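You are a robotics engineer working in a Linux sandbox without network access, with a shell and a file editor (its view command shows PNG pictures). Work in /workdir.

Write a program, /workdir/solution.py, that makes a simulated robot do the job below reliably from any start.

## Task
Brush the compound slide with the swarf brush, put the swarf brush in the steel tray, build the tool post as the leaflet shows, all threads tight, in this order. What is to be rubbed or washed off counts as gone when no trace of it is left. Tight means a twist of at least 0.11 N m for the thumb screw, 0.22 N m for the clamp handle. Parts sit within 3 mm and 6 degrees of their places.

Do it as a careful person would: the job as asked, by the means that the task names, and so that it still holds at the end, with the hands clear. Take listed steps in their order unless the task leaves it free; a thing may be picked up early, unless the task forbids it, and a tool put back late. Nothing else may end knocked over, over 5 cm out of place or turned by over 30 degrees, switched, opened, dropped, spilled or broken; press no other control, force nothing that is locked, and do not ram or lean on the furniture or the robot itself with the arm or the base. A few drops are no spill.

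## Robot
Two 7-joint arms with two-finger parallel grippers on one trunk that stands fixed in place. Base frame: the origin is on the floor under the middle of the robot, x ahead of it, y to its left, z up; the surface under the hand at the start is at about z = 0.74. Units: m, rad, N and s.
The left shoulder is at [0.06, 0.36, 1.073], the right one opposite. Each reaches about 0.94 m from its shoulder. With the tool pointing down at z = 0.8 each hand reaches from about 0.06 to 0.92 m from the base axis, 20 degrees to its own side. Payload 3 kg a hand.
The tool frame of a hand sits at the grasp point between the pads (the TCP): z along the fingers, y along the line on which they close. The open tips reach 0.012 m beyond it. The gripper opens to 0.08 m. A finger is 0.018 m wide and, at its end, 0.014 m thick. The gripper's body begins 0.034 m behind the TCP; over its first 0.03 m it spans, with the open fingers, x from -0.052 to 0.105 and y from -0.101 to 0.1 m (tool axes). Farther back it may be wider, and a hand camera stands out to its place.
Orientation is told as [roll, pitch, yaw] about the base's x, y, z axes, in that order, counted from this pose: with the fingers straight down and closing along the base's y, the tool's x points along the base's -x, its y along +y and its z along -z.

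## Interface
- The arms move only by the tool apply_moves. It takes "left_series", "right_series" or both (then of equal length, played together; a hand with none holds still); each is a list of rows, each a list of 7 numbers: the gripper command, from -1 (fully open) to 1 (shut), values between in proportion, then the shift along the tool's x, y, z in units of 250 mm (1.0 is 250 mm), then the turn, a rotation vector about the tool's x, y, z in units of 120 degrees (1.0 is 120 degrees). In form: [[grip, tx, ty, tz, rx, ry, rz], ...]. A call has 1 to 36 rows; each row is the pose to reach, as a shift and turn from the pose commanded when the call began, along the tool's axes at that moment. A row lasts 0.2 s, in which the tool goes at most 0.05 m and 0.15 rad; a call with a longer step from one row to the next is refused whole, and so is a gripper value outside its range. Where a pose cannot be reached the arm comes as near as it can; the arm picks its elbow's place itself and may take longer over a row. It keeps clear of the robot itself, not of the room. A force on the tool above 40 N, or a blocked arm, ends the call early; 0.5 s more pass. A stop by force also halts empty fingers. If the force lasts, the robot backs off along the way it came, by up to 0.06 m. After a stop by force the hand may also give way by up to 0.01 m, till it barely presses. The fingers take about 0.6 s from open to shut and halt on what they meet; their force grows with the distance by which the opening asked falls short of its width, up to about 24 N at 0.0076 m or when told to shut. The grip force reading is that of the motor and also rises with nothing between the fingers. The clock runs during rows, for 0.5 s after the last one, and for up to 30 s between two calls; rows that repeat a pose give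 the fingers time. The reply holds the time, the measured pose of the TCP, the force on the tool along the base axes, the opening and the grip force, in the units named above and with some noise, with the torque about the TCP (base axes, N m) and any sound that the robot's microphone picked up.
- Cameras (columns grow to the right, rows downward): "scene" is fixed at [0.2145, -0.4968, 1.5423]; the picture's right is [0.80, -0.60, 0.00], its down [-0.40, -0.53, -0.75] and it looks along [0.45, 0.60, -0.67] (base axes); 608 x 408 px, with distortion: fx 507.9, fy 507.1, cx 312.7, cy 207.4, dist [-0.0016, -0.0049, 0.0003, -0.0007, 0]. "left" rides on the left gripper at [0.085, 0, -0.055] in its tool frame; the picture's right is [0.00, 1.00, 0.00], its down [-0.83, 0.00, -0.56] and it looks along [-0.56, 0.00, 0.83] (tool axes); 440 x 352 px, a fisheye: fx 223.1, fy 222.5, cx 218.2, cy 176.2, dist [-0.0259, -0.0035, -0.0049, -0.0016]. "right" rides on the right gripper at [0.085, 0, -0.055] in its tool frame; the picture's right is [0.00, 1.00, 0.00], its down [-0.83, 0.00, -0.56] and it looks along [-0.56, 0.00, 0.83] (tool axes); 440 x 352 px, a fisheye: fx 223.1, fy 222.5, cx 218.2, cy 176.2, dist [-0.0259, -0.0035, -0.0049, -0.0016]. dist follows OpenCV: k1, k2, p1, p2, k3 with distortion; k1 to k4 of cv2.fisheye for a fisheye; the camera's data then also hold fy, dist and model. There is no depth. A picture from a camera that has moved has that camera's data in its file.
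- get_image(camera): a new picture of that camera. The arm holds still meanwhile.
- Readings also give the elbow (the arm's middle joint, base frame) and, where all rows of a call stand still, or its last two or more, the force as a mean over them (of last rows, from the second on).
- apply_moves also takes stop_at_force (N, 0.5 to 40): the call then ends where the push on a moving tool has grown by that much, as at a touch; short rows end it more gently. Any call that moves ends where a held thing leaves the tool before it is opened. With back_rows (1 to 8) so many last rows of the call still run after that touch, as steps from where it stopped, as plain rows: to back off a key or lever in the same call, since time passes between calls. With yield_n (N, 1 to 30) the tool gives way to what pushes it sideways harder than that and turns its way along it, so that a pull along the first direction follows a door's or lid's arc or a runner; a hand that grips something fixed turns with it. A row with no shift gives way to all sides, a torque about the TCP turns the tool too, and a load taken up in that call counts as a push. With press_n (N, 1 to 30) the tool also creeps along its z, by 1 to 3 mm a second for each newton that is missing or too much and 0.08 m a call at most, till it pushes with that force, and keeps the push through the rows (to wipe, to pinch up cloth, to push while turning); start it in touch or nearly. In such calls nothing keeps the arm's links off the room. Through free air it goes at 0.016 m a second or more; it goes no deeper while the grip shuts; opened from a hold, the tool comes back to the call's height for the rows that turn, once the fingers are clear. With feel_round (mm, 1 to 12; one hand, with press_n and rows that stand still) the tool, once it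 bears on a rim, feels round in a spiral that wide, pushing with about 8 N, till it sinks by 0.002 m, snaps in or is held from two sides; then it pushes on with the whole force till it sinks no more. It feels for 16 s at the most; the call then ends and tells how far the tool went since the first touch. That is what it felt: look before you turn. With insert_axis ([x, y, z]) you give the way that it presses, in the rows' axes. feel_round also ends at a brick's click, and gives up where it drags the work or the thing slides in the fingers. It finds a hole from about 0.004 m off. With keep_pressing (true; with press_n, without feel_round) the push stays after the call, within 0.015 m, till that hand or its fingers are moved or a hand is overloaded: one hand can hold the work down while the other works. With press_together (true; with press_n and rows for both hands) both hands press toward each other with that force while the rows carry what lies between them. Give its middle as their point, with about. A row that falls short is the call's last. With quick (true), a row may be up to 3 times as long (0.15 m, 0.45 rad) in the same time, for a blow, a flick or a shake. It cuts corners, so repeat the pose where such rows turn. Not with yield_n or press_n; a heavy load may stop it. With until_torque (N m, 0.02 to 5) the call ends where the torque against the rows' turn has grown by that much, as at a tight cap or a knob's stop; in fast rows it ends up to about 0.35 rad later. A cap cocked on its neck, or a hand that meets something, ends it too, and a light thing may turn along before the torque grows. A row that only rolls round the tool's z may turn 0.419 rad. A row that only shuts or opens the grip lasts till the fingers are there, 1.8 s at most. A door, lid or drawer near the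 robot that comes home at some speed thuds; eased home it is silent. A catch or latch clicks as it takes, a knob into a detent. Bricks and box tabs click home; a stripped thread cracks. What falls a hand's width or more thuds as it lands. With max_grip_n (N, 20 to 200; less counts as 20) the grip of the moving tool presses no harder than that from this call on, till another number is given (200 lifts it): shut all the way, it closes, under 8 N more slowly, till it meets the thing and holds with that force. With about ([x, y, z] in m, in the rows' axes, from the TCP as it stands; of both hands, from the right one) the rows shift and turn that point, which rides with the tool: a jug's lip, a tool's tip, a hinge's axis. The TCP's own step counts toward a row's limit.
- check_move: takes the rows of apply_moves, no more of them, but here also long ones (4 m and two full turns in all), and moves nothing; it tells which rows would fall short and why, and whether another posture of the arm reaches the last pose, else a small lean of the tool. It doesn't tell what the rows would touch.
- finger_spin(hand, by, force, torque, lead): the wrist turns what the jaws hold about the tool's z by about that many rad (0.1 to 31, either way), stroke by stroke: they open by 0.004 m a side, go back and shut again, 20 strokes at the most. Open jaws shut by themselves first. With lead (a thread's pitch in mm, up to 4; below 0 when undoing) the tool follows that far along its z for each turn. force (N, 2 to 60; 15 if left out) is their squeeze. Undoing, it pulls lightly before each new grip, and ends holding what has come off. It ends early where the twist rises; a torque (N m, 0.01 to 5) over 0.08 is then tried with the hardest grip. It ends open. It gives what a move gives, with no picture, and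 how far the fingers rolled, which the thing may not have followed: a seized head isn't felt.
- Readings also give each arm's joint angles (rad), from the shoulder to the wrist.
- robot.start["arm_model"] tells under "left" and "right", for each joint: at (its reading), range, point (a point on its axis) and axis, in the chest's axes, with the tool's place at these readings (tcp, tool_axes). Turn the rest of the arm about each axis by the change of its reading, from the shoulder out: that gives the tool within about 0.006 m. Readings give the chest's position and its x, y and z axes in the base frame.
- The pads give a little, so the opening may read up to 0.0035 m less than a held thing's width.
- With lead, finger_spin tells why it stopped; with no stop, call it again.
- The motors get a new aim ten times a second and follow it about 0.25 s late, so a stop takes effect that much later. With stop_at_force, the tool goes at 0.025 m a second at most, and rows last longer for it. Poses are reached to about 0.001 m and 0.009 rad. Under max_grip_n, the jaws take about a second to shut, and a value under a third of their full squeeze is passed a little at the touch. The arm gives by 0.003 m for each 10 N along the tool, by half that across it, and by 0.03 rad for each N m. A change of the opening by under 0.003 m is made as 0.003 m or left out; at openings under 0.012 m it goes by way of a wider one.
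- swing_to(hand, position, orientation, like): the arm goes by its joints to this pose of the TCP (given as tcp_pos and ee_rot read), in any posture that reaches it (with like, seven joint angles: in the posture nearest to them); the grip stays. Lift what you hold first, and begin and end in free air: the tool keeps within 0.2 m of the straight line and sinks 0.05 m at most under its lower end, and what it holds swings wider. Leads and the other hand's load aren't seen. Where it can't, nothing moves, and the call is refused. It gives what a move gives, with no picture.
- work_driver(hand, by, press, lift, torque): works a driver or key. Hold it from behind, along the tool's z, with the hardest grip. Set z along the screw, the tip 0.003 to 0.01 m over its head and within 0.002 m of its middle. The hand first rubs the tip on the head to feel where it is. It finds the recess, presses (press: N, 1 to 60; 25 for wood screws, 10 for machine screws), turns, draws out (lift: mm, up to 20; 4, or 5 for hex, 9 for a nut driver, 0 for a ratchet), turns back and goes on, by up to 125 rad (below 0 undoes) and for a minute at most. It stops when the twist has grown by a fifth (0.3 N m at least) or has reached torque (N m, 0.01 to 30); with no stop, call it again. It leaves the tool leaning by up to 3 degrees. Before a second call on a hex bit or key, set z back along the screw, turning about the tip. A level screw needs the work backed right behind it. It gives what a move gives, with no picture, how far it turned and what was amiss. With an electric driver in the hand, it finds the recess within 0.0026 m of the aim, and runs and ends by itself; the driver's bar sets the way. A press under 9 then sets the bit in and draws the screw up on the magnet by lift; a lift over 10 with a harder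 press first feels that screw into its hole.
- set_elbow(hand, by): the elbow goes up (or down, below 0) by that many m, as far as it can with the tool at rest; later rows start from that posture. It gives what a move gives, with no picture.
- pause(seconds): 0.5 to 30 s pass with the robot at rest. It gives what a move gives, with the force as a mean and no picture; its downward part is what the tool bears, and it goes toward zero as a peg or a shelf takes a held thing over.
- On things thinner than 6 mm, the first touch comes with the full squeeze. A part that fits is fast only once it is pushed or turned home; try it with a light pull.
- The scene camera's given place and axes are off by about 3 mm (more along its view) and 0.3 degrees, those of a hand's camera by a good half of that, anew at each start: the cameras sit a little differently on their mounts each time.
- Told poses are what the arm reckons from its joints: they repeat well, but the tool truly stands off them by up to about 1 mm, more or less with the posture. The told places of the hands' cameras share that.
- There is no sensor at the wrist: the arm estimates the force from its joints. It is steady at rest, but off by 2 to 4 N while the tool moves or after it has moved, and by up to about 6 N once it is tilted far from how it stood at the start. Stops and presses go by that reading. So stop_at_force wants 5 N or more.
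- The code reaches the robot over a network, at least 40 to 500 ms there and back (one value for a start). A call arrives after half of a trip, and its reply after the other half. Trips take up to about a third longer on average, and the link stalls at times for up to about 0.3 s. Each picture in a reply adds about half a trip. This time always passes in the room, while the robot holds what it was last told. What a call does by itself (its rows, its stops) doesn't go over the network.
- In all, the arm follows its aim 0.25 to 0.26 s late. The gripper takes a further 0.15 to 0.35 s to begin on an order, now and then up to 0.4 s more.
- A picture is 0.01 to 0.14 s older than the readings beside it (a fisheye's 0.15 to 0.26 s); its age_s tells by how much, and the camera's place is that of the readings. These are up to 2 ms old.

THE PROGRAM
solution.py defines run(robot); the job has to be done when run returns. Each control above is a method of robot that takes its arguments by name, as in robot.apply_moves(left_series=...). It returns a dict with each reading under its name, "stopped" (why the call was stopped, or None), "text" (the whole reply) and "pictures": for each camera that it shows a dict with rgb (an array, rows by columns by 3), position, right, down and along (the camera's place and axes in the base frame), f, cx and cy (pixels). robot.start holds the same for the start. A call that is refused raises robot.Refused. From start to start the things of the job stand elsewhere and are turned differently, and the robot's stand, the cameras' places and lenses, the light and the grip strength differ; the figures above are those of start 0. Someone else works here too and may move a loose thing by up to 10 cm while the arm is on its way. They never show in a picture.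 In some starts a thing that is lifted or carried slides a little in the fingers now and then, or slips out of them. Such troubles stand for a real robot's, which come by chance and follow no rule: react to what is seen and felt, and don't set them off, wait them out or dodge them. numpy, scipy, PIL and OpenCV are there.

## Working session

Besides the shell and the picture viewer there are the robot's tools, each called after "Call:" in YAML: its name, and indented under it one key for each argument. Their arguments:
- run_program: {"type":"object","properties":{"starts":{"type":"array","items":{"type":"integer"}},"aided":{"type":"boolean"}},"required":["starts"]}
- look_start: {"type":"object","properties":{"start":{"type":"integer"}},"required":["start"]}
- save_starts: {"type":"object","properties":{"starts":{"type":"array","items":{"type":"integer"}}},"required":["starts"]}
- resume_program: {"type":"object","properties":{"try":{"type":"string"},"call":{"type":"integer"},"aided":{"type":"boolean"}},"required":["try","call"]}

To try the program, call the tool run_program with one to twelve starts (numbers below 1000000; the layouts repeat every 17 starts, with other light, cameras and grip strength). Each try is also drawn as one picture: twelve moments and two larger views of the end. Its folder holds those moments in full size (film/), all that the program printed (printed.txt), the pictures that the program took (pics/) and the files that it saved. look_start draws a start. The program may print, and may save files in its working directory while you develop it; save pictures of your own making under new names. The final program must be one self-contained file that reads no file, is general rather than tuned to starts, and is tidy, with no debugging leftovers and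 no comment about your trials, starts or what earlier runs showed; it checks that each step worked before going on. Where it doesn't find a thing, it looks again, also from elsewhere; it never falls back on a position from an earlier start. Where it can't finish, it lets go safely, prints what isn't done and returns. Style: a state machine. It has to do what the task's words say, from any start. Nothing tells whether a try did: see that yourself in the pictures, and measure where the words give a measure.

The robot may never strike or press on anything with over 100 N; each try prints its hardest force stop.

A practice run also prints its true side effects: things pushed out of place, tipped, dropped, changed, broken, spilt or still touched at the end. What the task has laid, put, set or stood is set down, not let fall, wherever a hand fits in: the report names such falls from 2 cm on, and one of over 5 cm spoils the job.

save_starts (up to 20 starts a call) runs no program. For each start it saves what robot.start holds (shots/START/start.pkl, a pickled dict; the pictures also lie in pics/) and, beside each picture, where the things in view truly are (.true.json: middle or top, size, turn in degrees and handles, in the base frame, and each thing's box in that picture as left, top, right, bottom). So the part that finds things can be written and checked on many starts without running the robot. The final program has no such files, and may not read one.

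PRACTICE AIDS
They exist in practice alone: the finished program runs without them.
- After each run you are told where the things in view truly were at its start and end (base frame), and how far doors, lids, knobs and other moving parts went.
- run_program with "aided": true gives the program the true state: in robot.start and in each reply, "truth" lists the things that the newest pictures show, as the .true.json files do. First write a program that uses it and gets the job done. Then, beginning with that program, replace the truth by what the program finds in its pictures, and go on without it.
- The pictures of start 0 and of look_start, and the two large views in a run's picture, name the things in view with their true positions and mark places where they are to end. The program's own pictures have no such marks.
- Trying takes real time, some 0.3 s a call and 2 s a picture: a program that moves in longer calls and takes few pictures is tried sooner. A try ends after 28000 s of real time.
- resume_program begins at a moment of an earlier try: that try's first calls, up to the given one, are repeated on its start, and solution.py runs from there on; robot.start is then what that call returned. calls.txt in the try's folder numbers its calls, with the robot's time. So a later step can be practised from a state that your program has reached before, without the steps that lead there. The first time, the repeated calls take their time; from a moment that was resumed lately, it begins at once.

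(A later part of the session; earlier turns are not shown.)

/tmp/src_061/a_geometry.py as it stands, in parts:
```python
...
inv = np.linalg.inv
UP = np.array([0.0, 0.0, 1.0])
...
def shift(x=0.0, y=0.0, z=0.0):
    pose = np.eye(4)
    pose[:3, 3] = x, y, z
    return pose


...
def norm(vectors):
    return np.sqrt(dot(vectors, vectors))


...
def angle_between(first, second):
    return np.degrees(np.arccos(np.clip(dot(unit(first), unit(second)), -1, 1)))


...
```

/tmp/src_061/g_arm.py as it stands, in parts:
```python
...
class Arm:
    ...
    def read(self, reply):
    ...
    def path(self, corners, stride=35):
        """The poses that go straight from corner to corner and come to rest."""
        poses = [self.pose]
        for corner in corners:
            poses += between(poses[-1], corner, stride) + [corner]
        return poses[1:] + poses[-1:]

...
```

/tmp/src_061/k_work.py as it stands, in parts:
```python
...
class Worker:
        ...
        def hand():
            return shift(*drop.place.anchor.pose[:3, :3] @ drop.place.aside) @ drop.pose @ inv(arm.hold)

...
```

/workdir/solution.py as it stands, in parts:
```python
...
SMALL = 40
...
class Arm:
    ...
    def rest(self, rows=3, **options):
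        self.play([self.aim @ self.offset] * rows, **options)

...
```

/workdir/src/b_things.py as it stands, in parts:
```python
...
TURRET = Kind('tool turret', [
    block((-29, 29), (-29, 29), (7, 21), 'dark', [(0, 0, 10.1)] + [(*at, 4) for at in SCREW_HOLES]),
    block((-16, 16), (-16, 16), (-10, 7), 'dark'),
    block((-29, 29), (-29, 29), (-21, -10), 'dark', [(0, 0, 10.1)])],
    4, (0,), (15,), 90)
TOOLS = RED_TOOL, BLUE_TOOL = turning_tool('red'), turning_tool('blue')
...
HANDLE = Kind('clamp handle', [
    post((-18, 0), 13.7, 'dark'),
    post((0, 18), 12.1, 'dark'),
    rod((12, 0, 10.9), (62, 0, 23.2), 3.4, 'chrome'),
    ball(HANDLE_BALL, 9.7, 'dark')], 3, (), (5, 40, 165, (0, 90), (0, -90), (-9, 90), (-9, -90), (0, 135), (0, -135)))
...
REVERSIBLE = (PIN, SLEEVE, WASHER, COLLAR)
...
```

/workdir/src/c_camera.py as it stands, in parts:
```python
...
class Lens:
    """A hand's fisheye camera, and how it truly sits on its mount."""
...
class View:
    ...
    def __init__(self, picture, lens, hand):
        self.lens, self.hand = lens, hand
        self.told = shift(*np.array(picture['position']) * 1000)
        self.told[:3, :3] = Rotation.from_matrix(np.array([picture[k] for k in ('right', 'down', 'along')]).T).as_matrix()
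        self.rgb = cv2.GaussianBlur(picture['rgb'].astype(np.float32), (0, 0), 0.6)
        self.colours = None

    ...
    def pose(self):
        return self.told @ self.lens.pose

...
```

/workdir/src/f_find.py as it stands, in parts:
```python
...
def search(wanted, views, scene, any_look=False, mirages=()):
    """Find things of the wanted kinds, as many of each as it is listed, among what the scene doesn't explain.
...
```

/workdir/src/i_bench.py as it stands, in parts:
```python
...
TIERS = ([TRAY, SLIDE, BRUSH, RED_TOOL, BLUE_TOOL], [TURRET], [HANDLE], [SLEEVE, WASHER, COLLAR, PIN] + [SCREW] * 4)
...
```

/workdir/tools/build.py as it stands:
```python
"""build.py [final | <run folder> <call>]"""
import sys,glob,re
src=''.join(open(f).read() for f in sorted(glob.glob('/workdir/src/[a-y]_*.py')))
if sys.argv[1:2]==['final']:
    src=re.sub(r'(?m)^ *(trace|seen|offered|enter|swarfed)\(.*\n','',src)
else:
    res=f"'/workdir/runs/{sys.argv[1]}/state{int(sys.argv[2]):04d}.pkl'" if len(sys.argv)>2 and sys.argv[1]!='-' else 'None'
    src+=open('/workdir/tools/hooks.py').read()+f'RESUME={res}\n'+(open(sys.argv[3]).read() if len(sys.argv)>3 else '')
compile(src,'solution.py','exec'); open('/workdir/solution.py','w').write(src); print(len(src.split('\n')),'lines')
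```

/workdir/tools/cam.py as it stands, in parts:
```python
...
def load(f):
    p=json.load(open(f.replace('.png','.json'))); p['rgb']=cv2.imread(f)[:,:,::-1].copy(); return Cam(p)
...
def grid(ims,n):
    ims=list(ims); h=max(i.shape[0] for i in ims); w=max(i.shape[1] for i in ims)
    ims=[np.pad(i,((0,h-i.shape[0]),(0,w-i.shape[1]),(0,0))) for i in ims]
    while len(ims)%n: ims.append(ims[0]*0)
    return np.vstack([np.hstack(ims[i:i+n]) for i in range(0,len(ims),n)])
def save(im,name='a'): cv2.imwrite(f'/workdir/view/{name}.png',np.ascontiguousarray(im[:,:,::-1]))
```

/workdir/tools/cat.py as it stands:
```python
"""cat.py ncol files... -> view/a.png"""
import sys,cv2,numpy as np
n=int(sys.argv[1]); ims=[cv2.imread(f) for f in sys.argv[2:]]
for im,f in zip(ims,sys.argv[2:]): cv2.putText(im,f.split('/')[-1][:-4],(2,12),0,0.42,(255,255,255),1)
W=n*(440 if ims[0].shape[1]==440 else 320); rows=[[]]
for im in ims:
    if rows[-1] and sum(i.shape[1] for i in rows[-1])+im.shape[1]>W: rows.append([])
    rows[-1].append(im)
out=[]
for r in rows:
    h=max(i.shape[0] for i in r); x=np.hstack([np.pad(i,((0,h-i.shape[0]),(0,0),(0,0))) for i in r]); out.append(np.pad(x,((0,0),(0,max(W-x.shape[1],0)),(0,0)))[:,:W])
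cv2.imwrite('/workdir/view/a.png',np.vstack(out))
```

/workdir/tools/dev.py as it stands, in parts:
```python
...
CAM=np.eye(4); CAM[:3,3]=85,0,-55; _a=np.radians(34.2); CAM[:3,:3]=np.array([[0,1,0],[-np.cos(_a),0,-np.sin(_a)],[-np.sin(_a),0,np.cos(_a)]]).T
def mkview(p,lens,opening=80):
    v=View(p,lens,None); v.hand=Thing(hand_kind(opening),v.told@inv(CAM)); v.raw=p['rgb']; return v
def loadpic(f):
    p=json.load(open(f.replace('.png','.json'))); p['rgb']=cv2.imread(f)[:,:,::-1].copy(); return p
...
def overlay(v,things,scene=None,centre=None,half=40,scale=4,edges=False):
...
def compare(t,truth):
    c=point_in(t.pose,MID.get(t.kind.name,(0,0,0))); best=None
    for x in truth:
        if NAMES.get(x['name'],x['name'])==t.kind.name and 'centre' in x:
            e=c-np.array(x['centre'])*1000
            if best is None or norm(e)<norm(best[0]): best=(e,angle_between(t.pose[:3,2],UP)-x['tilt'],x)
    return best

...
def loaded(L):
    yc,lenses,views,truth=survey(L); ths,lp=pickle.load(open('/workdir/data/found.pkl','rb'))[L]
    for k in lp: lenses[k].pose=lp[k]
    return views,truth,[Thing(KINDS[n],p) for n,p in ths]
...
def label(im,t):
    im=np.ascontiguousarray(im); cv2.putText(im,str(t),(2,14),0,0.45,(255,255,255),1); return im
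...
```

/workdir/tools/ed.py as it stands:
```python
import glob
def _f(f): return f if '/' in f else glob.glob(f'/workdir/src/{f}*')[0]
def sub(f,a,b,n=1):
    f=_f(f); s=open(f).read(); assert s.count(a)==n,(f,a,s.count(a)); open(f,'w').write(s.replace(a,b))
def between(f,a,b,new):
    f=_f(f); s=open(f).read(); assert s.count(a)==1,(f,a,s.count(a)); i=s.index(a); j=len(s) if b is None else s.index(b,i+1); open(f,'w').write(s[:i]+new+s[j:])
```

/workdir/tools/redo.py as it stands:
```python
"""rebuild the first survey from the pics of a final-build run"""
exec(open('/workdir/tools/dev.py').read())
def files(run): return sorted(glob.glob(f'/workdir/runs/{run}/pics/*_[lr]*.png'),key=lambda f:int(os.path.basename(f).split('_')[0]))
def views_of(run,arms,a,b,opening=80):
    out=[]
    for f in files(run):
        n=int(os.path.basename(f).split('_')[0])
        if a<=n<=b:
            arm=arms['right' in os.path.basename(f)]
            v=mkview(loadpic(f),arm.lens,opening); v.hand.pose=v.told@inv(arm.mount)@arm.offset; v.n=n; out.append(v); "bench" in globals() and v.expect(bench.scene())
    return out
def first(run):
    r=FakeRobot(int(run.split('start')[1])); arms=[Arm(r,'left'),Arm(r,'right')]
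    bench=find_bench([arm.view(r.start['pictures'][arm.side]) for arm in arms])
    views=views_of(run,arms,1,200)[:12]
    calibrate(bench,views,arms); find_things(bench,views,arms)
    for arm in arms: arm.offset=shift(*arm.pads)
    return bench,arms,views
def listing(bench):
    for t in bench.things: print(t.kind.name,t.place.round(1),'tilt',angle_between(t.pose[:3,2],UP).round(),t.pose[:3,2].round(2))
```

View /workdir/view/a.png

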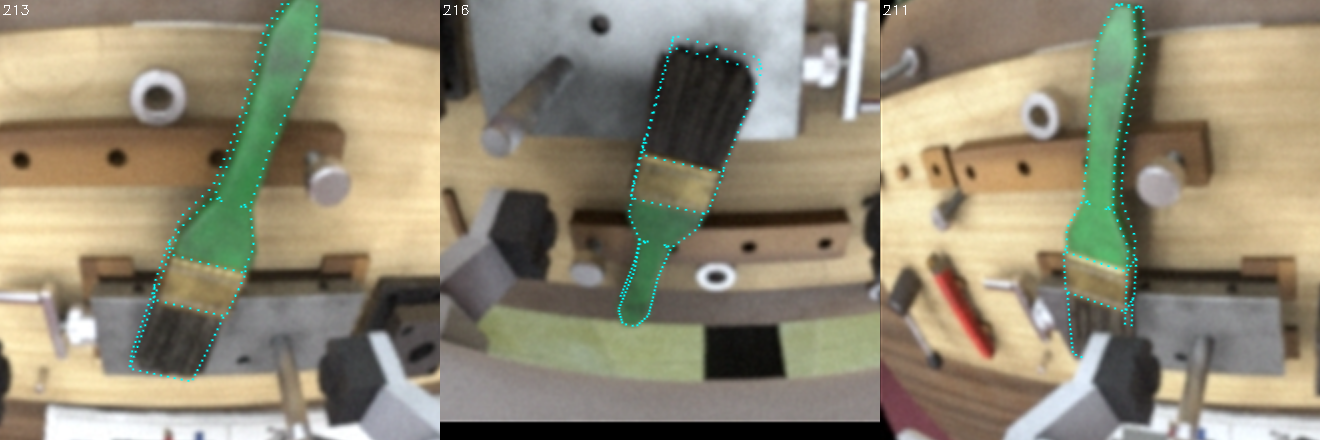

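```bash
cd /workdir && export OMP_NUM_THREADS=1 OPENBLAS_NUM_THREADS=1 && python3 - <<'E'
exec(open('/workdir/tools/ed.py').read())
sub('b',"    4, (0,), (15,), 90)","    4, (0, 90), (15, 35, 60), 90)")
E
cat > /tmp/t9.py <<'E'
exec(open('/workdir/tools/dev.py').read())
TRACE=False
def one(L):
    views,truth,sc=loaded(L); out=f'L{L} '; scene=sc[:3]; t0=time.time(); n=0; offs=[]
    globals()['offered']=lambda t,*a: t.kind is TURRET and offs.append((int(angle_between(t.pose[:3,2],UP)),round(float(a[0]),2),round(float(a[2]),2)))
    for tier in TIERS:
        found=search(list(tier),views,scene); scene=scene+found
        for t in found:
            e=compare(t,truth); n+=1
            if e is None: out+=f'?{t.kind.name} '; continue
            tl=min(abs(e[1]),abs(180-angle_between(t.pose[:3,2],UP)-e[2]['tilt']) if t.kind in REVERSIBLE else 999)
            if (norm(e[0])>2.5 and t.kind is not HANDLE) or tl>4: out+=f'| {t.kind.name} {e[0].round(1)} {tl:.0f} '
    print(out,n,f'{time.time()-t0:.0f}s',sorted(set(offs),key=lambda o:-o[1])[:4],flush=True)
from multiprocessing import Pool
cv2.setNumThreads(1)
Pool(2).map(one,range(17),1)
E
time python3 /tmp/t9.py
```

```text
L0  15 25s [(0, 0.63, 0.62), (0, 0.62, 0.63), (0, 0.62, 0.62), (0, 0.33, 0.54)]
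L1 | swarf brush [-0.4  3.7  0.4] 1  15 27s [(0, 0.83, 0.72), (0, 0.83, 0.71), (0, 0.83, 0.73), (0, 0.82, 0.73)]
L2 | index pin [ 1.2  2.5 -0.4] 0  15 26s [(0, 0.76, 0.68), (0, 0.76, 0.69), (0, 0.75, 0.67), (19, 0.37, 0.62)]
L3  15 25s [(0, 0.71, 0.74), (0, 0.71, 0.71), (0, 0.7, 0.7), (11, 0.34, 0.62)]
L4 | swarf brush [-1.4  3.3  1.3] 1 | thumb screw [-0.5  1.1  1. ] 6  14 26s [(0, 0.75, 0.71), (0, 0.74, 0.71), (0, 0.36, 0.57), (89, 0.29, 0.64)]
L5  15 25s [(0, 0.74, 0.67), (0, 0.74, 0.69), (0, 0.53, 0.66), (22, 0.4, 0.53)]
L6 | tray [-0.9 -2.5 -0. ] 0  15 26s [(0, 0.68, 0.68), (0, 0.68, 0.67), (31, 0.34, 0.58), (5, 0.33, 0.48)]
L7  15 26s [(0, 0.79, 0.73), (0, 0.79, 0.7), (0, 0.79, 0.74), (0, 0.48, 0.64)]
L8  15 26s [(0, 0.8, 0.69), (0, 0.79, 0.7), (0, 0.79, 0.68), (0, 0.78, 0.69)]
L9 | spacing collar [-0.5  0.7  0.2] 6  15 25s [(0, 0.86, 0.72), (0, 0.83, 0.7), (0, 0.83, 0.69), (8, 0.56, 0.66)]
L10  15 25s [(0, 0.8, 0.65), (0, 0.8, 0.67), (0, 0.8, 0.66), (0, 0.77, 0.65)]
L11 | thumb screw [-1.  -0.1  1. ] 5  15 25s [(0, 0.73, 0.65), (0, 0.73, 0.67), (0, 0.72, 0.64), (0, 0.71, 0.67)]
L13  15 24s [(15, 0.8, 0.31), (15, 0.79, 0.3), (17, 0.33, 0.23), (33, 0.29, 0.19)]
L12 | thumb screw [-1.2 -0.6  1. ] 4  15 25s [(0, 0.76, 0.68), (0, 0.76, 0.69), (6, 0.25, 0.25), (89, 0.24, 0.43)]
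L14  15 25s [(0, 0.79, 0.67), (0, 0.79, 0.68), (10, 0.42, 0.54), (0, 0.36, 0.57)]
L15 | swarf brush [-1.5  1.8  1. ] 1  15 26s [(0, 0.76, 0.68), (0, 0.76, 0.69), (0, 0.76, 0.67), (9, 0.37, 0.63)]
L16  15 28s [(0, 0.78, 0.68), (0, 0.78, 0.66), (0, 0.78, 0.69), (74, 0.36, 0.56)]
real	3m52.552s
user	7m2.668s
sys	0m3.280s
```

```bash
cd /workdir && export OMP_NUM_THREADS=1 OPENBLAS_NUM_THREADS=1 && cat > /tmp/t10.py <<'E'
exec(open('/workdir/tools/dev.py').read())
TRACE=False
views,truth,sc=loaded(4); print(len(sc)-3)
scene=[t for t in sc if t.kind.radius>SMALL]
for al in (False,True):
    miss=list((Counter(TIERS[3])-Counter(t.kind for t in scene)).elements())
    f=search(miss,views,scene,al); scene+=f; print(al,[(t.kind.name,compare(t,truth) and compare(t,truth)[0].round()) for t in f])
E
python3 /tmp/t10.py; python3 tools/build.py final && python3 tools/lint.py; cp solution.py /tmp/final_064.py; cp -r src /tmp/src_064
```

```text
15
False [('centre sleeve', array([ 0., -1., -0.])), ('spacing collar', array([ 0., -0., -0.])), ('thumb screw', array([-1.,  2.,  0.])), ('thrust washer', array([-0., -1., -0.])), ('thumb screw', array([-1.,  1.,  1.])), ('thumb screw', array([ 2.,  1., -1.])), ('index pin', array([-0., -0.,  1.]))]
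True [('thumb screw', array([ 1., -0.,  2.]))]
2665 lines
undefined names set()
unknown attrs {'apply_moves', 'swing_to', 'Refused', 'get_image', 'uniform'}
unused {'__str__', 'recover', 'survey', 'align', 'clamp', 'orient', 'screw_in', 'tighten', 'run_down', '_', 'stow', 'secure', 'inspect', 'finish'}
long lines []
```

Call:
run_program:
  starts: [82,83,84,85,86,87]

```text
start 82: the program ran to its end; ended at 2442 s after 973 calls; force stops 0; side effects: none; picture: runs/064_start82/film.png
truly, at the start (base frame, m): swarf brush middle [0.66, 0.3, 0.768], turned -90.0 degrees; compound slide middle [0.77, 0.074, 0.803], turned -90.0 degrees; post tray top [0.745, 0.437, 0.759], turned -90.0 degrees; index pin middle [0.607, 0.148, 0.765], turned -80.0 degrees; centre sleeve middle [0.783, -0.242, 0.776], turned -121.0 degrees; tool turret middle [0.764, 0.255, 0.776], turned -60.0 degrees; blue turning tool middle [0.783, 0.347, 0.768], turned -90.0 degrees; red turning tool middle [0.782, -0.085, 0.768], turned 90.0 degrees; thrust washer middle [0.66, -0.143, 0.764], turned -90.0 degrees; spacing collar middle [0.672, -0.263, 0.752], turned -1.0 degrees; thumb screw middle [0.868, 0.364, 0.762], turned -123.0 degrees; thumb screw middle [0.603, 0.074, 0.758], turned 147.0 degrees; thumb screw middle [0.855, 0.198, 0.762], turned 12.0 degrees; thumb screw middle [0.681, -0.006, 0.762], turned -105.0 degrees; clamp handle middle [0.8, -0.16, 0.781], turned 0.0 degrees
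truly, at the end (base frame, m): swarf brush middle [0.717, 0.438, 0.766], turned 0.0 degrees; compound slide middle [0.77, 0.075, 0.803], turned -90.0 degrees; post tray top [0.745, 0.437, 0.759], turned -90.0 degrees; tool turret middle [0.77, 0.135, 0.802], turned -91.0 degrees; blue turning tool middle [0.773, 0.157, 0.798], turned -91.0 degrees; red turning tool middle [0.768, 0.112, 0.798], turned 89.0 degrees; spacing collar middle [0.77, 0.135, 0.834], turned 134.0 degrees; thumb screw middle [0.747, 0.113, 0.825], turned 178.0 degrees; thumb screw middle [0.793, 0.157, 0.825], turned 92.0 degrees; thumb screw middle [0.792, 0.112, 0.825], turned 136.0 degrees; thumb screw middle [0.748, 0.158, 0.825], turned 59.0 degrees; clamp handle middle [0.8, 0.148, 0.868], turned 24.0 degrees; steel tray middle [0.745, 0.437, 0.764], turned -90.0 degrees
truly, parts that move: green brush bristles turns from 0 (shut) to 50 (open) degrees: 0.6 at the start, -19.9 to 0.6 on the way, 0.5 at the end
The job is done.

start 83: the program ran to its end; ended at 2766 s after 1076 calls; force stops 0; side effects: none; picture: runs/064_start83/film.png
truly, at the start (base frame, m): swarf brush middle [0.66, 0.251, 0.768], turned -90.0 degrees; compound slide middle [0.77, 0.024, 0.803], turned -90.0 degrees; post tray top [0.745, 0.387, 0.759], turned -90.0 degrees; centre sleeve middle [0.816, -0.288, 0.776], turned 109.0 degrees; tool turret middle [0.736, 0.205, 0.776], turned 10.0 degrees; blue turning tool middle [0.783, 0.297, 0.768], turned -90.0 degrees; red turning tool middle [0.782, -0.135, 0.768], turned 90.0 degrees; thrust washer middle [0.66, -0.193, 0.764], turned -90.0 degrees; spacing collar middle [0.711, -0.33, 0.747], turned 110.0 degrees; thumb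 screw middle [0.824, -0.199, 0.762], turned -163.0 degrees; thumb screw middle [0.843, 0.196, 0.762], turned -31.0 degrees; thumb screw middle [0.599, 0.106, 0.756], turned 154.0 degrees; thumb screw middle [0.715, -0.229, 0.762], turned -27.0 degrees; clamp handle middle [0.595, -0.046, 0.759], turned 78.0 degrees
truly, at the end (base frame, m): swarf brush middle [0.717, 0.387, 0.766], turned 0.0 degrees; compound slide middle [0.77, 0.024, 0.803], turned -90.0 degrees; post tray top [0.745, 0.387, 0.759], turned -90.0 degrees; tool turret middle [0.77, 0.084, 0.802], turned 0.0 degrees; blue turning tool middle [0.773, 0.107, 0.798], turned -90.0 degrees; red turning tool middle [0.767, 0.062, 0.798], turned 90.0 degrees; spacing collar middle [0.77, 0.085, 0.834], turned -122.0 degrees; thumb screw middle [0.748, 0.107, 0.825], turned 154.0 degrees; thumb screw middle [0.793, 0.107, 0.825], turned 40.0 degrees; thumb screw middle [0.748, 0.062, 0.825], turned 151.0 degrees; thumb screw middle [0.793, 0.062, 0.825], turned -135.0 degrees; clamp handle middle [0.802, 0.095, 0.868], turned 17.0 degrees; steel tray middle [0.745, 0.387, 0.764], turned -90.0 degrees
truly, parts that move: green brush bristles turns from 0 (shut) to 50 (open) degrees: 0.6 at the start, -18 to 0.6 on the way, 0.5 at the end
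fit: the thrust washer does not go down to its place
fit: the left arm was held up: it fell short
The job is done.

start 84: the program ran to its end; ended at 2379 s after 991 calls; force stops 0; side effects: none; picture: runs/064_start84/film.png
truly, at the start (base frame, m): swarf brush middle [0.66, 0.3, 0.768], turned -90.0 degrees; compound slide middle [0.77, 0.074, 0.803], turned -90.0 degrees; post tray top [0.745, 0.437, 0.759], turned -90.0 degrees; index pin middle [0.865, 0.079, 0.765], turned 151.0 degrees; centre sleeve middle [0.617, -0.049, 0.776], turned -61.0 degrees; tool turret middle [0.736, 0.268, 0.776], turned -93.0 degrees; blue turning tool middle [0.783, 0.347, 0.768], turned -90.0 degrees; red turning tool middle [0.782, -0.085, 0.768], turned 90.0 degrees; thrust washer middle [0.66, -0.143, 0.764], turned -90.0 degrees; spacing collar middle [0.684, -0.281, 0.747], turned -8.0 degrees; thumb screw middle [0.834, 0.249, 0.762], turned 94.0 degrees; thumb screw middle [0.563, -0.065, 0.747], turned -45.0 degrees; thumb screw middle [0.706, -0.022, 0.762], turned -60.0 degrees; thumb screw middle [0.811, -0.209, 0.762], turned -137.0 degrees; clamp handle middle [0.8, -0.16, 0.781], turned 0.0 degrees; green brush bristles middle [0.66, 0.199, 0.769], turned to 0.6 degrees (shut 0.0, open 50.0)
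truly, at the end (base frame, m): swarf brush middle [0.717, 0.437, 0.766], turned -1.0 degrees; compound slide middle [0.77, 0.074, 0.803], turned -90.0 degrees; post tray top [0.745, 0.437, 0.759], turned -90.0 degrees; tool turret middle [0.771, 0.134, 0.802], turned -91.0 degrees; blue turning tool middle [0.775, 0.158, 0.798], turned -92.0 degrees; red turning tool middle [0.768, 0.112, 0.798], turned 89.0 degrees; spacing collar middle [0.771, 0.135, 0.834], turned -15.0 degrees; thumb screw middle [0.748, 0.112, 0.825], turned 95.0 degrees; thumb screw middle [0.793, 0.112, 0.825], turned 177.0 degrees; thumb screw middle [0.749, 0.157, 0.825], turned -152.0 degrees; clamp handle middle [0.796, 0.156, 0.868], turned 39.0 degrees; steel tray middle [0.745, 0.437, 0.764], turned -90.0 degrees
truly, parts that move: green brush bristles turns from 0 (shut) to 50 (open) degrees: 0.6 at the start, -17.9 to 0.6 on the way, 0.5 at the end
fit: the left arm was held up: stopped in row 6 (left hand): the held thing left the tool; the commanded pose is now the measured one
The job is done.

start 85: the program ran to its end; ended at 2627 s after 1133 calls; force stops 1, the hardest at 57 N; side effects: none; picture: runs/064_start85/film.png
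truly, at the start (base frame, m): swarf brush middle [0.66, 0.3, 0.768], turned -90.0 degrees; compound slide middle [0.77, 0.074, 0.803], turned -90.0 degrees; post tray top [0.745, 0.437, 0.759], turned -90.0 degrees; index pin middle [0.626, -0.073, 0.765], turned -56.0 degrees; centre sleeve middle [0.771, -0.24, 0.776], turned 130.0 degrees; tool turret middle [0.853, 0.29, 0.776], turned -174.0 degrees; blue turning tool middle [0.783, 0.347, 0.768], turned -90.0 degrees; red turning tool middle [0.782, -0.085, 0.768], turned 90.0 degrees; thrust washer middle [0.66, -0.143, 0.764], turned -90.0 degrees; spacing collar middle [0.66, -0.232, 0.762], turned -120.0 degrees; thumb screw middle [0.871, -0.027, 0.762], turned -71.0 degrees; thumb screw middle [0.599, -0.172, 0.756], turned 123.0 degrees; thumb screw middle [0.628, 0.019, 0.762], turned 149.0 degrees; thumb screw middle [0.749, 0.269, 0.762], turned 117.0 degrees; clamp handle middle [0.8, -0.16, 0.781], turned 0.0 degrees
truly, at the end (base frame, m): swarf brush middle [0.719, 0.437, 0.766], turned 0.0 degrees; compound slide middle [0.77, 0.074, 0.803], turned -90.0 degrees; post tray top [0.745, 0.437, 0.759], turned -90.0 degrees; tool turret middle [0.77, 0.135, 0.802], turned 179.0 degrees; blue turning tool middle [0.773, 0.158, 0.798], turned -91.0 degrees; red turning tool middle [0.766, 0.112, 0.798], turned 89.0 degrees; spacing collar middle [0.77, 0.134, 0.834], turned -163.0 degrees; thumb screw middle [0.792, 0.157, 0.825], turned 106.0 degrees; thumb screw middle [0.747, 0.113, 0.825], turned 165.0 degrees; thumb screw middle [0.792, 0.112, 0.825], turned -126.0 degrees; thumb screw middle [0.747, 0.158, 0.825], turned 176.0 degrees; clamp handle middle [0.8, 0.148, 0.868], turned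 25.0 degrees; steel tray middle [0.745, 0.437, 0.764], turned -90.0 degrees
truly, parts that move: green brush bristles turns from 0 (shut) to 50 (open) degrees: 0.6 at the start, -25.8 to 0.6 on the way, 0.5 at the end
fit: the right arm was held up: stopped in row 6 (right hand): the held thing left the tool; the commanded pose is now the measured one
fit: the left arm was held up: stopped in row 11 (left hand): the held thing left the tool; the commanded pose is now the measured one
fit: the left arm was held up: stopped in row 5 (left hand): the held thing left the tool; the commanded pose is now the measured one
fit: the thrust washer is not between the fingers as meant
The job is done.

start 86: the program ran to its end; ended at 2583 s after 998 calls; force stops 0; side effects: none; picture: runs/064_start86/film.png
truly, at the start (base frame, m): swarf brush middle [0.66, 0.301, 0.768], turned -90.0 degrees; compound slide middle [0.77, 0.074, 0.803], turned -90.0 degrees; post tray top [0.745, 0.437, 0.759], turned -90.0 degrees; index pin middle [0.836, -0.02, 0.765], turned -174.0 degrees; centre sleeve middle [0.723, -0.223, 0.776], turned -140.0 degrees; tool turret middle [0.776, 0.229, 0.776], turned -3.0 degrees; blue turning tool middle [0.783, 0.347, 0.768], turned -90.0 degrees; red turning tool middle [0.782, -0.085, 0.768], turned 90.0 degrees; thrust washer middle [0.66, -0.143, 0.764], turned -90.0 degrees; spacing collar middle [0.633, 0.066, 0.762], turned -155.0 degrees; thumb screw middle [0.687, -0.037, 0.762], turned 168.0 degrees; thumb screw middle [0.599, 0.236, 0.756], turned 173.0 degrees; thumb screw middle [0.588, -0.054, 0.761], turned 149.0 degrees; thumb screw middle [0.65, -0.263, 0.761], turned 166.0 degrees; clamp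 handle middle [0.8, -0.16, 0.781], turned 0.0 degrees; green brush bristles middle [0.66, 0.199, 0.769], turned to 0.6 degrees (shut 0.0, open 50.0)
truly, at the end (base frame, m): swarf brush middle [0.718, 0.437, 0.766], turned 0.0 degrees; compound slide middle [0.77, 0.075, 0.803], turned -90.0 degrees; post tray top [0.745, 0.437, 0.759], turned -90.0 degrees; tool turret middle [0.77, 0.136, 0.802], turned -1.0 degrees; blue turning tool middle [0.773, 0.158, 0.798], turned -91.0 degrees; red turning tool middle [0.768, 0.113, 0.798], turned 90.0 degrees; spacing collar middle [0.771, 0.135, 0.834], turned 112.0 degrees; thumb screw middle [0.748, 0.158, 0.825], turned 153.0 degrees; thumb screw middle [0.793, 0.158, 0.825], turned 95.0 degrees; thumb screw middle [0.748, 0.113, 0.825], turned -147.0 degrees; thumb screw middle [0.793, 0.113, 0.825], turned -80.0 degrees; clamp handle middle [0.798, 0.153, 0.868], turned 33.0 degrees; steel tray middle [0.745, 0.437, 0.764], turned -90.0 degrees
truly, parts that move: green brush bristles turns from 0 (shut) to 50 (open) degrees: 0.6 at the start, -18.9 to 0.6 on the way, 0.5 at the end
fit: the right arm was held up: stopped in row 8 (right hand): the held thing left the tool; the commanded pose is now the measured one
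The job is done.

start 87: the program ran to its end; ended at 2592 s after 1082 calls; force stops 0; side effects: none; picture: runs/064_start87/film.png
truly, at the start (base frame, m): swarf brush middle [0.66, 0.25, 0.768], turned -90.0 degrees; compound slide middle [0.77, 0.024, 0.803], turned -90.0 degrees; post tray top [0.745, 0.387, 0.759], turned -90.0 degrees; index pin middle [0.594, 0.004, 0.744], turned 93.0 degrees; centre sleeve middle [0.686, -0.04, 0.776], turned 49.0 degrees; tool turret middle [0.738, 0.215, 0.776], turned -154.0 degrees; blue turning tool middle [0.783, 0.297, 0.768], turned -90.0 degrees; red turning tool middle [0.782, -0.135, 0.768], turned 90.0 degrees; thrust washer middle [0.66, -0.193, 0.764], turned -90.0 degrees; spacing collar middle [0.611, -0.209, 0.762], turned 166.0 degrees; thumb screw middle [0.599, -0.158, 0.756], turned -152.0 degrees; thumb screw middle [0.711, -0.301, 0.756], turned -65.0 degrees; thumb screw middle [0.632, -0.249, 0.762], turned -136.0 degrees; thumb screw middle [0.721, -0.189, 0.762], turned 3.0 degrees; clamp handle middle [0.8, -0.21, 0.781], turned 0.0 degrees; steel tray middle [0.745, 0.387, 0.764], turned -90.0 degrees
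truly, at the end (base frame, m): swarf brush middle [0.717, 0.386, 0.766], turned -1.0 degrees; compound slide middle [0.77, 0.024, 0.803], turned -90.0 degrees; post tray top [0.745, 0.387, 0.759], turned -90.0 degrees; tool turret middle [0.77, 0.084, 0.802], turned 179.0 degrees; blue turning tool middle [0.773, 0.106, 0.798], turned -92.0 degrees; red turning tool middle [0.768, 0.061, 0.798], turned 89.0 degrees; spacing collar middle [0.77, 0.084, 0.834], turned 158.0 degrees; thumb screw middle [0.747, 0.062, 0.825], turned -164.0 degrees; thumb screw middle [0.792, 0.061, 0.825], turned 180.0 degrees; thumb screw middle [0.748, 0.107, 0.825], turned 115.0 degrees; clamp handle middle [0.8, 0.098, 0.868], turned 25.0 degrees; steel tray middle [0.745, 0.387, 0.764], turned -90.0 degrees
truly, parts that move: green brush bristles turns from 0 (shut) to 50 (open) degrees: 0.6 at the start, -22.5 to 0.6 on the way, 0.5 at the end
fit: the index pin is not where it was seen
fit: the right arm was held up: stopped in row 7 (right hand): the held thing left the tool; the commanded pose is now the measured one
The job is done.
```

```bash
cd /workdir && export OMP_NUM_THREADS=1 OPENBLAS_NUM_THREADS=1 && cat > tools/ends.py <<'E'
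exec(open('/workdir/tools/redo.py').read())
ims=[]
for run in sys.argv[1:]:
    fs=files(run)[-3:]
    vs=[mkview(loadpic(f),Lens(loadpic(f))) for f in fs]
    c=vs[1].hand.place+(30,0,-100)
    for v in (vs[0],vs[2]): ims.append(label(overlay(v,[],centre=c+(0,-25,0),half=80,scale=2),run[-8:]))
save(grid(ims,4))
E
python3 tools/ends.py 064_start8{2,3,4,5,6,7}; grep -v -E "^[0-9]+ [0-9.]+ s (apply_moves|get_image)$" runs/064_start85/calls.txt | cut -c1-200 | head; ls -l --time-style=full-iso runs/064_start8*/printed.txt runs/061*/printed.txt | cut -c30-
```

```text
38 105.2 s swing_to
125 320.9 s swing_to
200 488.4 s swing_to
318 749.0 s swing_to
423 981.0 s swing_to
853 1994.2 s swing_to
881 2052.9 s swing_to
985 2293.9 s swing_to
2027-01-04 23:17:32.579751400 +0000 runs/061_start77/printed.txt
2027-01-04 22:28:52.374574051 +0000 runs/061_start78/printed.txt
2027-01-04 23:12:19.514730044 +0000 runs/061_start79/printed.txt
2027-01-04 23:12:50.879741104 +0000 runs/061_start80/printed.txt
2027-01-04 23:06:13.039726563 +0000 runs/061_start81/printed.txt
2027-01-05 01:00:08.699976401 +0000 runs/064_start82/printed.txt
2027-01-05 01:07:45.655993103 +0000 runs/064_start83/printed.txt
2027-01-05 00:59:37.149026891 +0000 runs/064_start84/printed.txt
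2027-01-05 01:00:48.272185391 +0000 runs/064_start85/printed.txt
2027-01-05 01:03:37.801447507 +0000 runs/064_start86/printed.txt
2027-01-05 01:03:09.959983026 +0000 runs/064_start87/printed.txt
```

View /workdir/view/a.png

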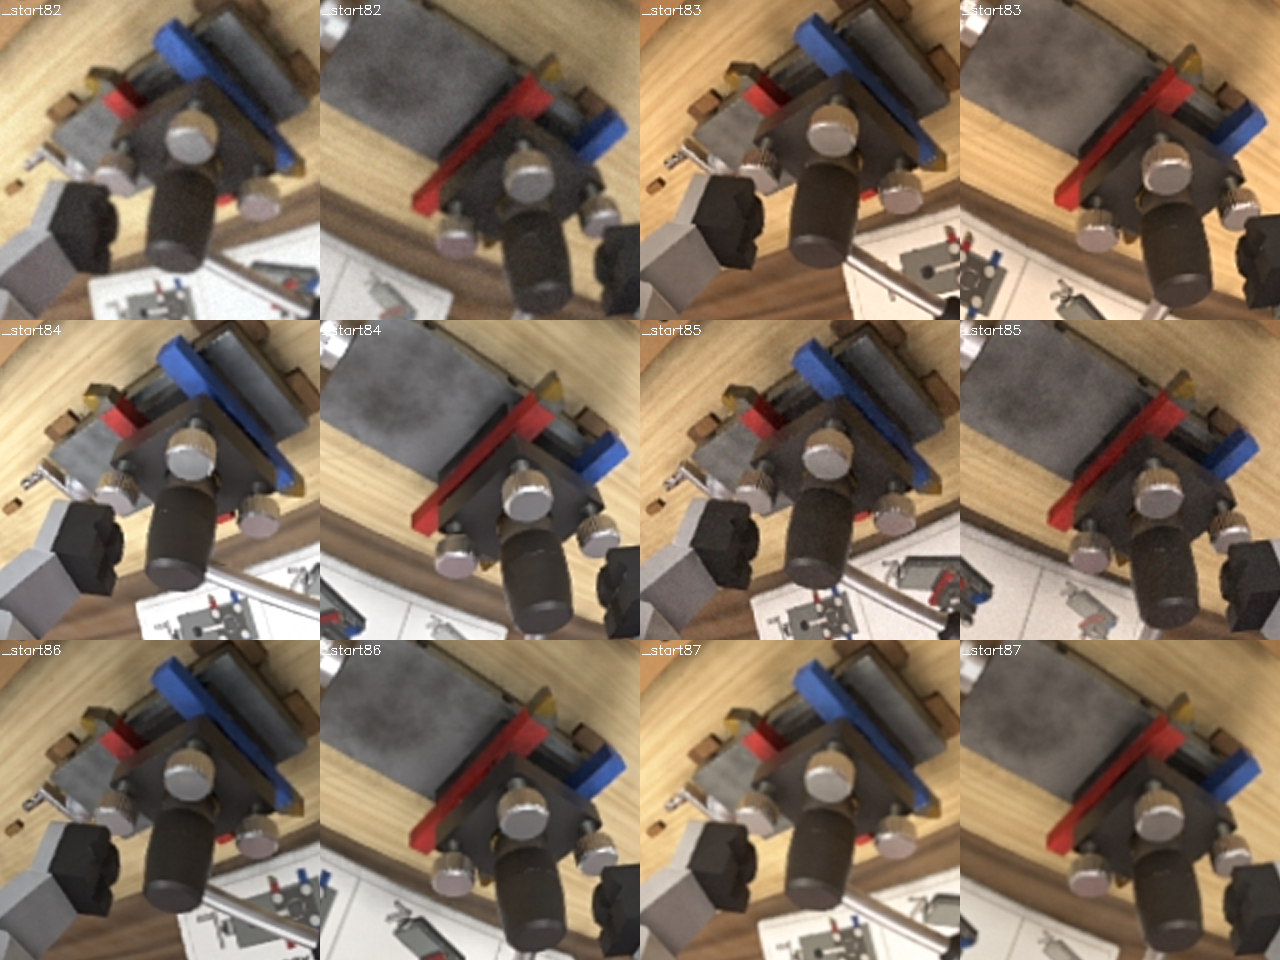

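```bash
cd /workdir && export OMP_NUM_THREADS=1 OPENBLAS_NUM_THREADS=1 && cat > tools/where.py <<'E'
exec(open('/workdir/tools/redo.py').read())
run=sys.argv[1]; out=[]
for f in files(run):
    n=int(os.path.basename(f).split('_')[0])
    if int(sys.argv[2])<=n<=int(sys.argv[3]):
        p=json.load(open(f.replace('.png','.json'))); T=shift(*np.array(p['position'])*1000); T[:3,:3]=np.array([p[k] for k in('right','down','along')]).T; H=T@inv(CAM)
        out.append(f"{n}{os.path.basename(f).split('_')[1][0]}({H[0,3]:.0f},{H[1,3]:.0f},{H[2,3]:.0f}|{angle_between(H[:3,2],-UP):.0f})")
print(' '.join(out))
E
python3 tools/where.py 064_start85 900 1130; echo; python3 tools/where.py 064_start83 860 1060; cat runs/064_start85/printed.txt; ls runs/064_start85 runs/064_start85/film
```

```text
902r(659,-276,889|0) 904r(660,-147,889|0) 906r(660,-17,890|0) 909r(761,-13,884|15) 911r(761,-143,884|15) 913r(761,-274,884|15) 921l(584,-114,851|40) 923l(724,-134,856|40) 925l(665,-112,820|40) 935l(659,420,890|0) 937l(659,290,891|0) 939l(659,160,890|0) 942l(762,160,886|15) 946l(762,290,886|15) 948l(762,420,885|15) 953r(659,-231,889|0) 955r(660,-102,890|0) 957r(660,29,890|0) 960r(761,32,885|15) 962r(762,-99,885|15) 964r(761,-229,885|15) 970l(742,-27,847|0) 972l(646,-140,847|0) 974l(695,-82,820|0) 982l(770,135,878|0) 987l(770,135,836|0) 991l(770,135,878|0) 994l(705,-167,851|20) 996l(595,-281,850|20) 998l(651,-223,822|20) 1006l(771,137,880|20) 1009l(770,137,843|20) 1013l(771,144,878|20) 1017r(762,-242,853|20) 1019r(762,-82,854|20) 1022r(752,-162,825|20) 1030r(770,129,881|30) 1038r(751,133,907|30) 1052l(770,134,910|0) 1064l(770,134,910|0) 1077l(771,134,910|0) 1089l(771,135,909|0) 1101l(771,134,908|0) 1113l(770,135,907|0) 1125l(770,134,906|0)

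866l(770,86,878|0) 869l(770,86,835|0) 873l(770,85,871|0) 878r(654,-278,835|20) 880r(773,-384,834|20) 882r(720,-324,806|20) 890r(768,87,881|20) 893r(768,87,841|20) 897r(758,87,875|20) 902l(588,3,841|32) 904l(529,-126,847|32) 906l(572,-66,812|32) 918l(721,-185,792|33) 926l(661,280,890|0) 928l(660,150,890|0) 930l(659,21,890|0) 933l(762,20,885|15) 935l(762,150,885|15) 937l(762,280,885|15) 942r(660,-371,890|0) 944r(660,-242,889|0) 946r(660,-111,889|0) 949r(761,-108,884|15) 953r(762,-238,884|15) 955r(762,-368,884|15) 962l(760,-111,860|45) 964l(681,-250,858|45) 966l(703,-170,824|45) 975l(762,90,879|52) 985l(777,114,898|52) 996l(770,86,910|0) 1008l(770,85,910|0) 1021l(770,85,909|0) 1033l(771,85,908|0) 1045l(770,85,907|0) 1057l(771,84,906|0)
fit: the right arm was held up: stopped in row 6 (right hand): the held thing left the tool; the commanded pose is now the measured one
fit: the left arm was held up: stopped in row 11 (left hand): the held thing left the tool; the commanded pose is now the measured one
fit: the left arm was held up: stopped in row 5 (left hand): the held thing left the tool; the commanded pose is now the measured one
fit: the thrust washer is not between the fingers as meant
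The job is done.
runs/064_start85:
calls.txt
film
film.png
pics
printed.txt
solution.py

runs/064_start85/film:
00_0s.png
01_54s.png
02_148s.png
03_238s.png
04_381s.png
05_601s.png
06_966s.png
07_1190s.png
08_1466s.png
09_1808s.png
10_2227s.png
11_2627s.png
```

```bash
cd /workdir && export OMP_NUM_THREADS=1 OPENBLAS_NUM_THREADS=1 && python3 tools/where.py 064_start83 780 866; python3 tools/where.py 064_start85 850 900; f=""; for n in 921 925 970 974; do f="$f $(ls runs/064_start85/pics/${n}_*.png)"; done; for n in $(ls runs/064_start83/pics | grep png | cut -d_ -f1 | awk '$1>=800 && $1<=822' | tail -5) 906 918 966; do f="$f $(ls runs/064_start83/pics/${n}_*.png)"; done; python3 tools/cat.py 4 $f
```

```text
785l(767,84,879|12) 789l(767,85,880|12) 791l(766,86,880|23) 814l(733,197,783|23) 821l(659,371,891|0) 823l(659,240,890|0) 825l(659,110,890|0) 829l(763,110,885|15) 831l(762,240,885|15) 833l(762,370,885|15) 838r(659,-282,889|0) 840r(660,-152,889|0) 842r(659,-22,889|0) 845r(761,-19,884|15) 847r(762,-148,884|15) 849r(762,-279,884|15) 854l(794,250,848|0) 856l(682,137,847|0) 858l(738,193,820|0) 866l(770,86,878|0)
851l(741,65,912|0) 862l(740,205,913|0) 864l(739,135,913|0) 866l(739,65,912|0) 869l(644,-65,853|0) 871l(629,-180,853|0) 874l(659,-144,826|0) 886l(659,375,891|0) 888l(659,246,890|0) 890l(659,115,890|0) 893l(762,115,886|15) 895l(762,245,886|15) 897l(762,375,885|15)
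```

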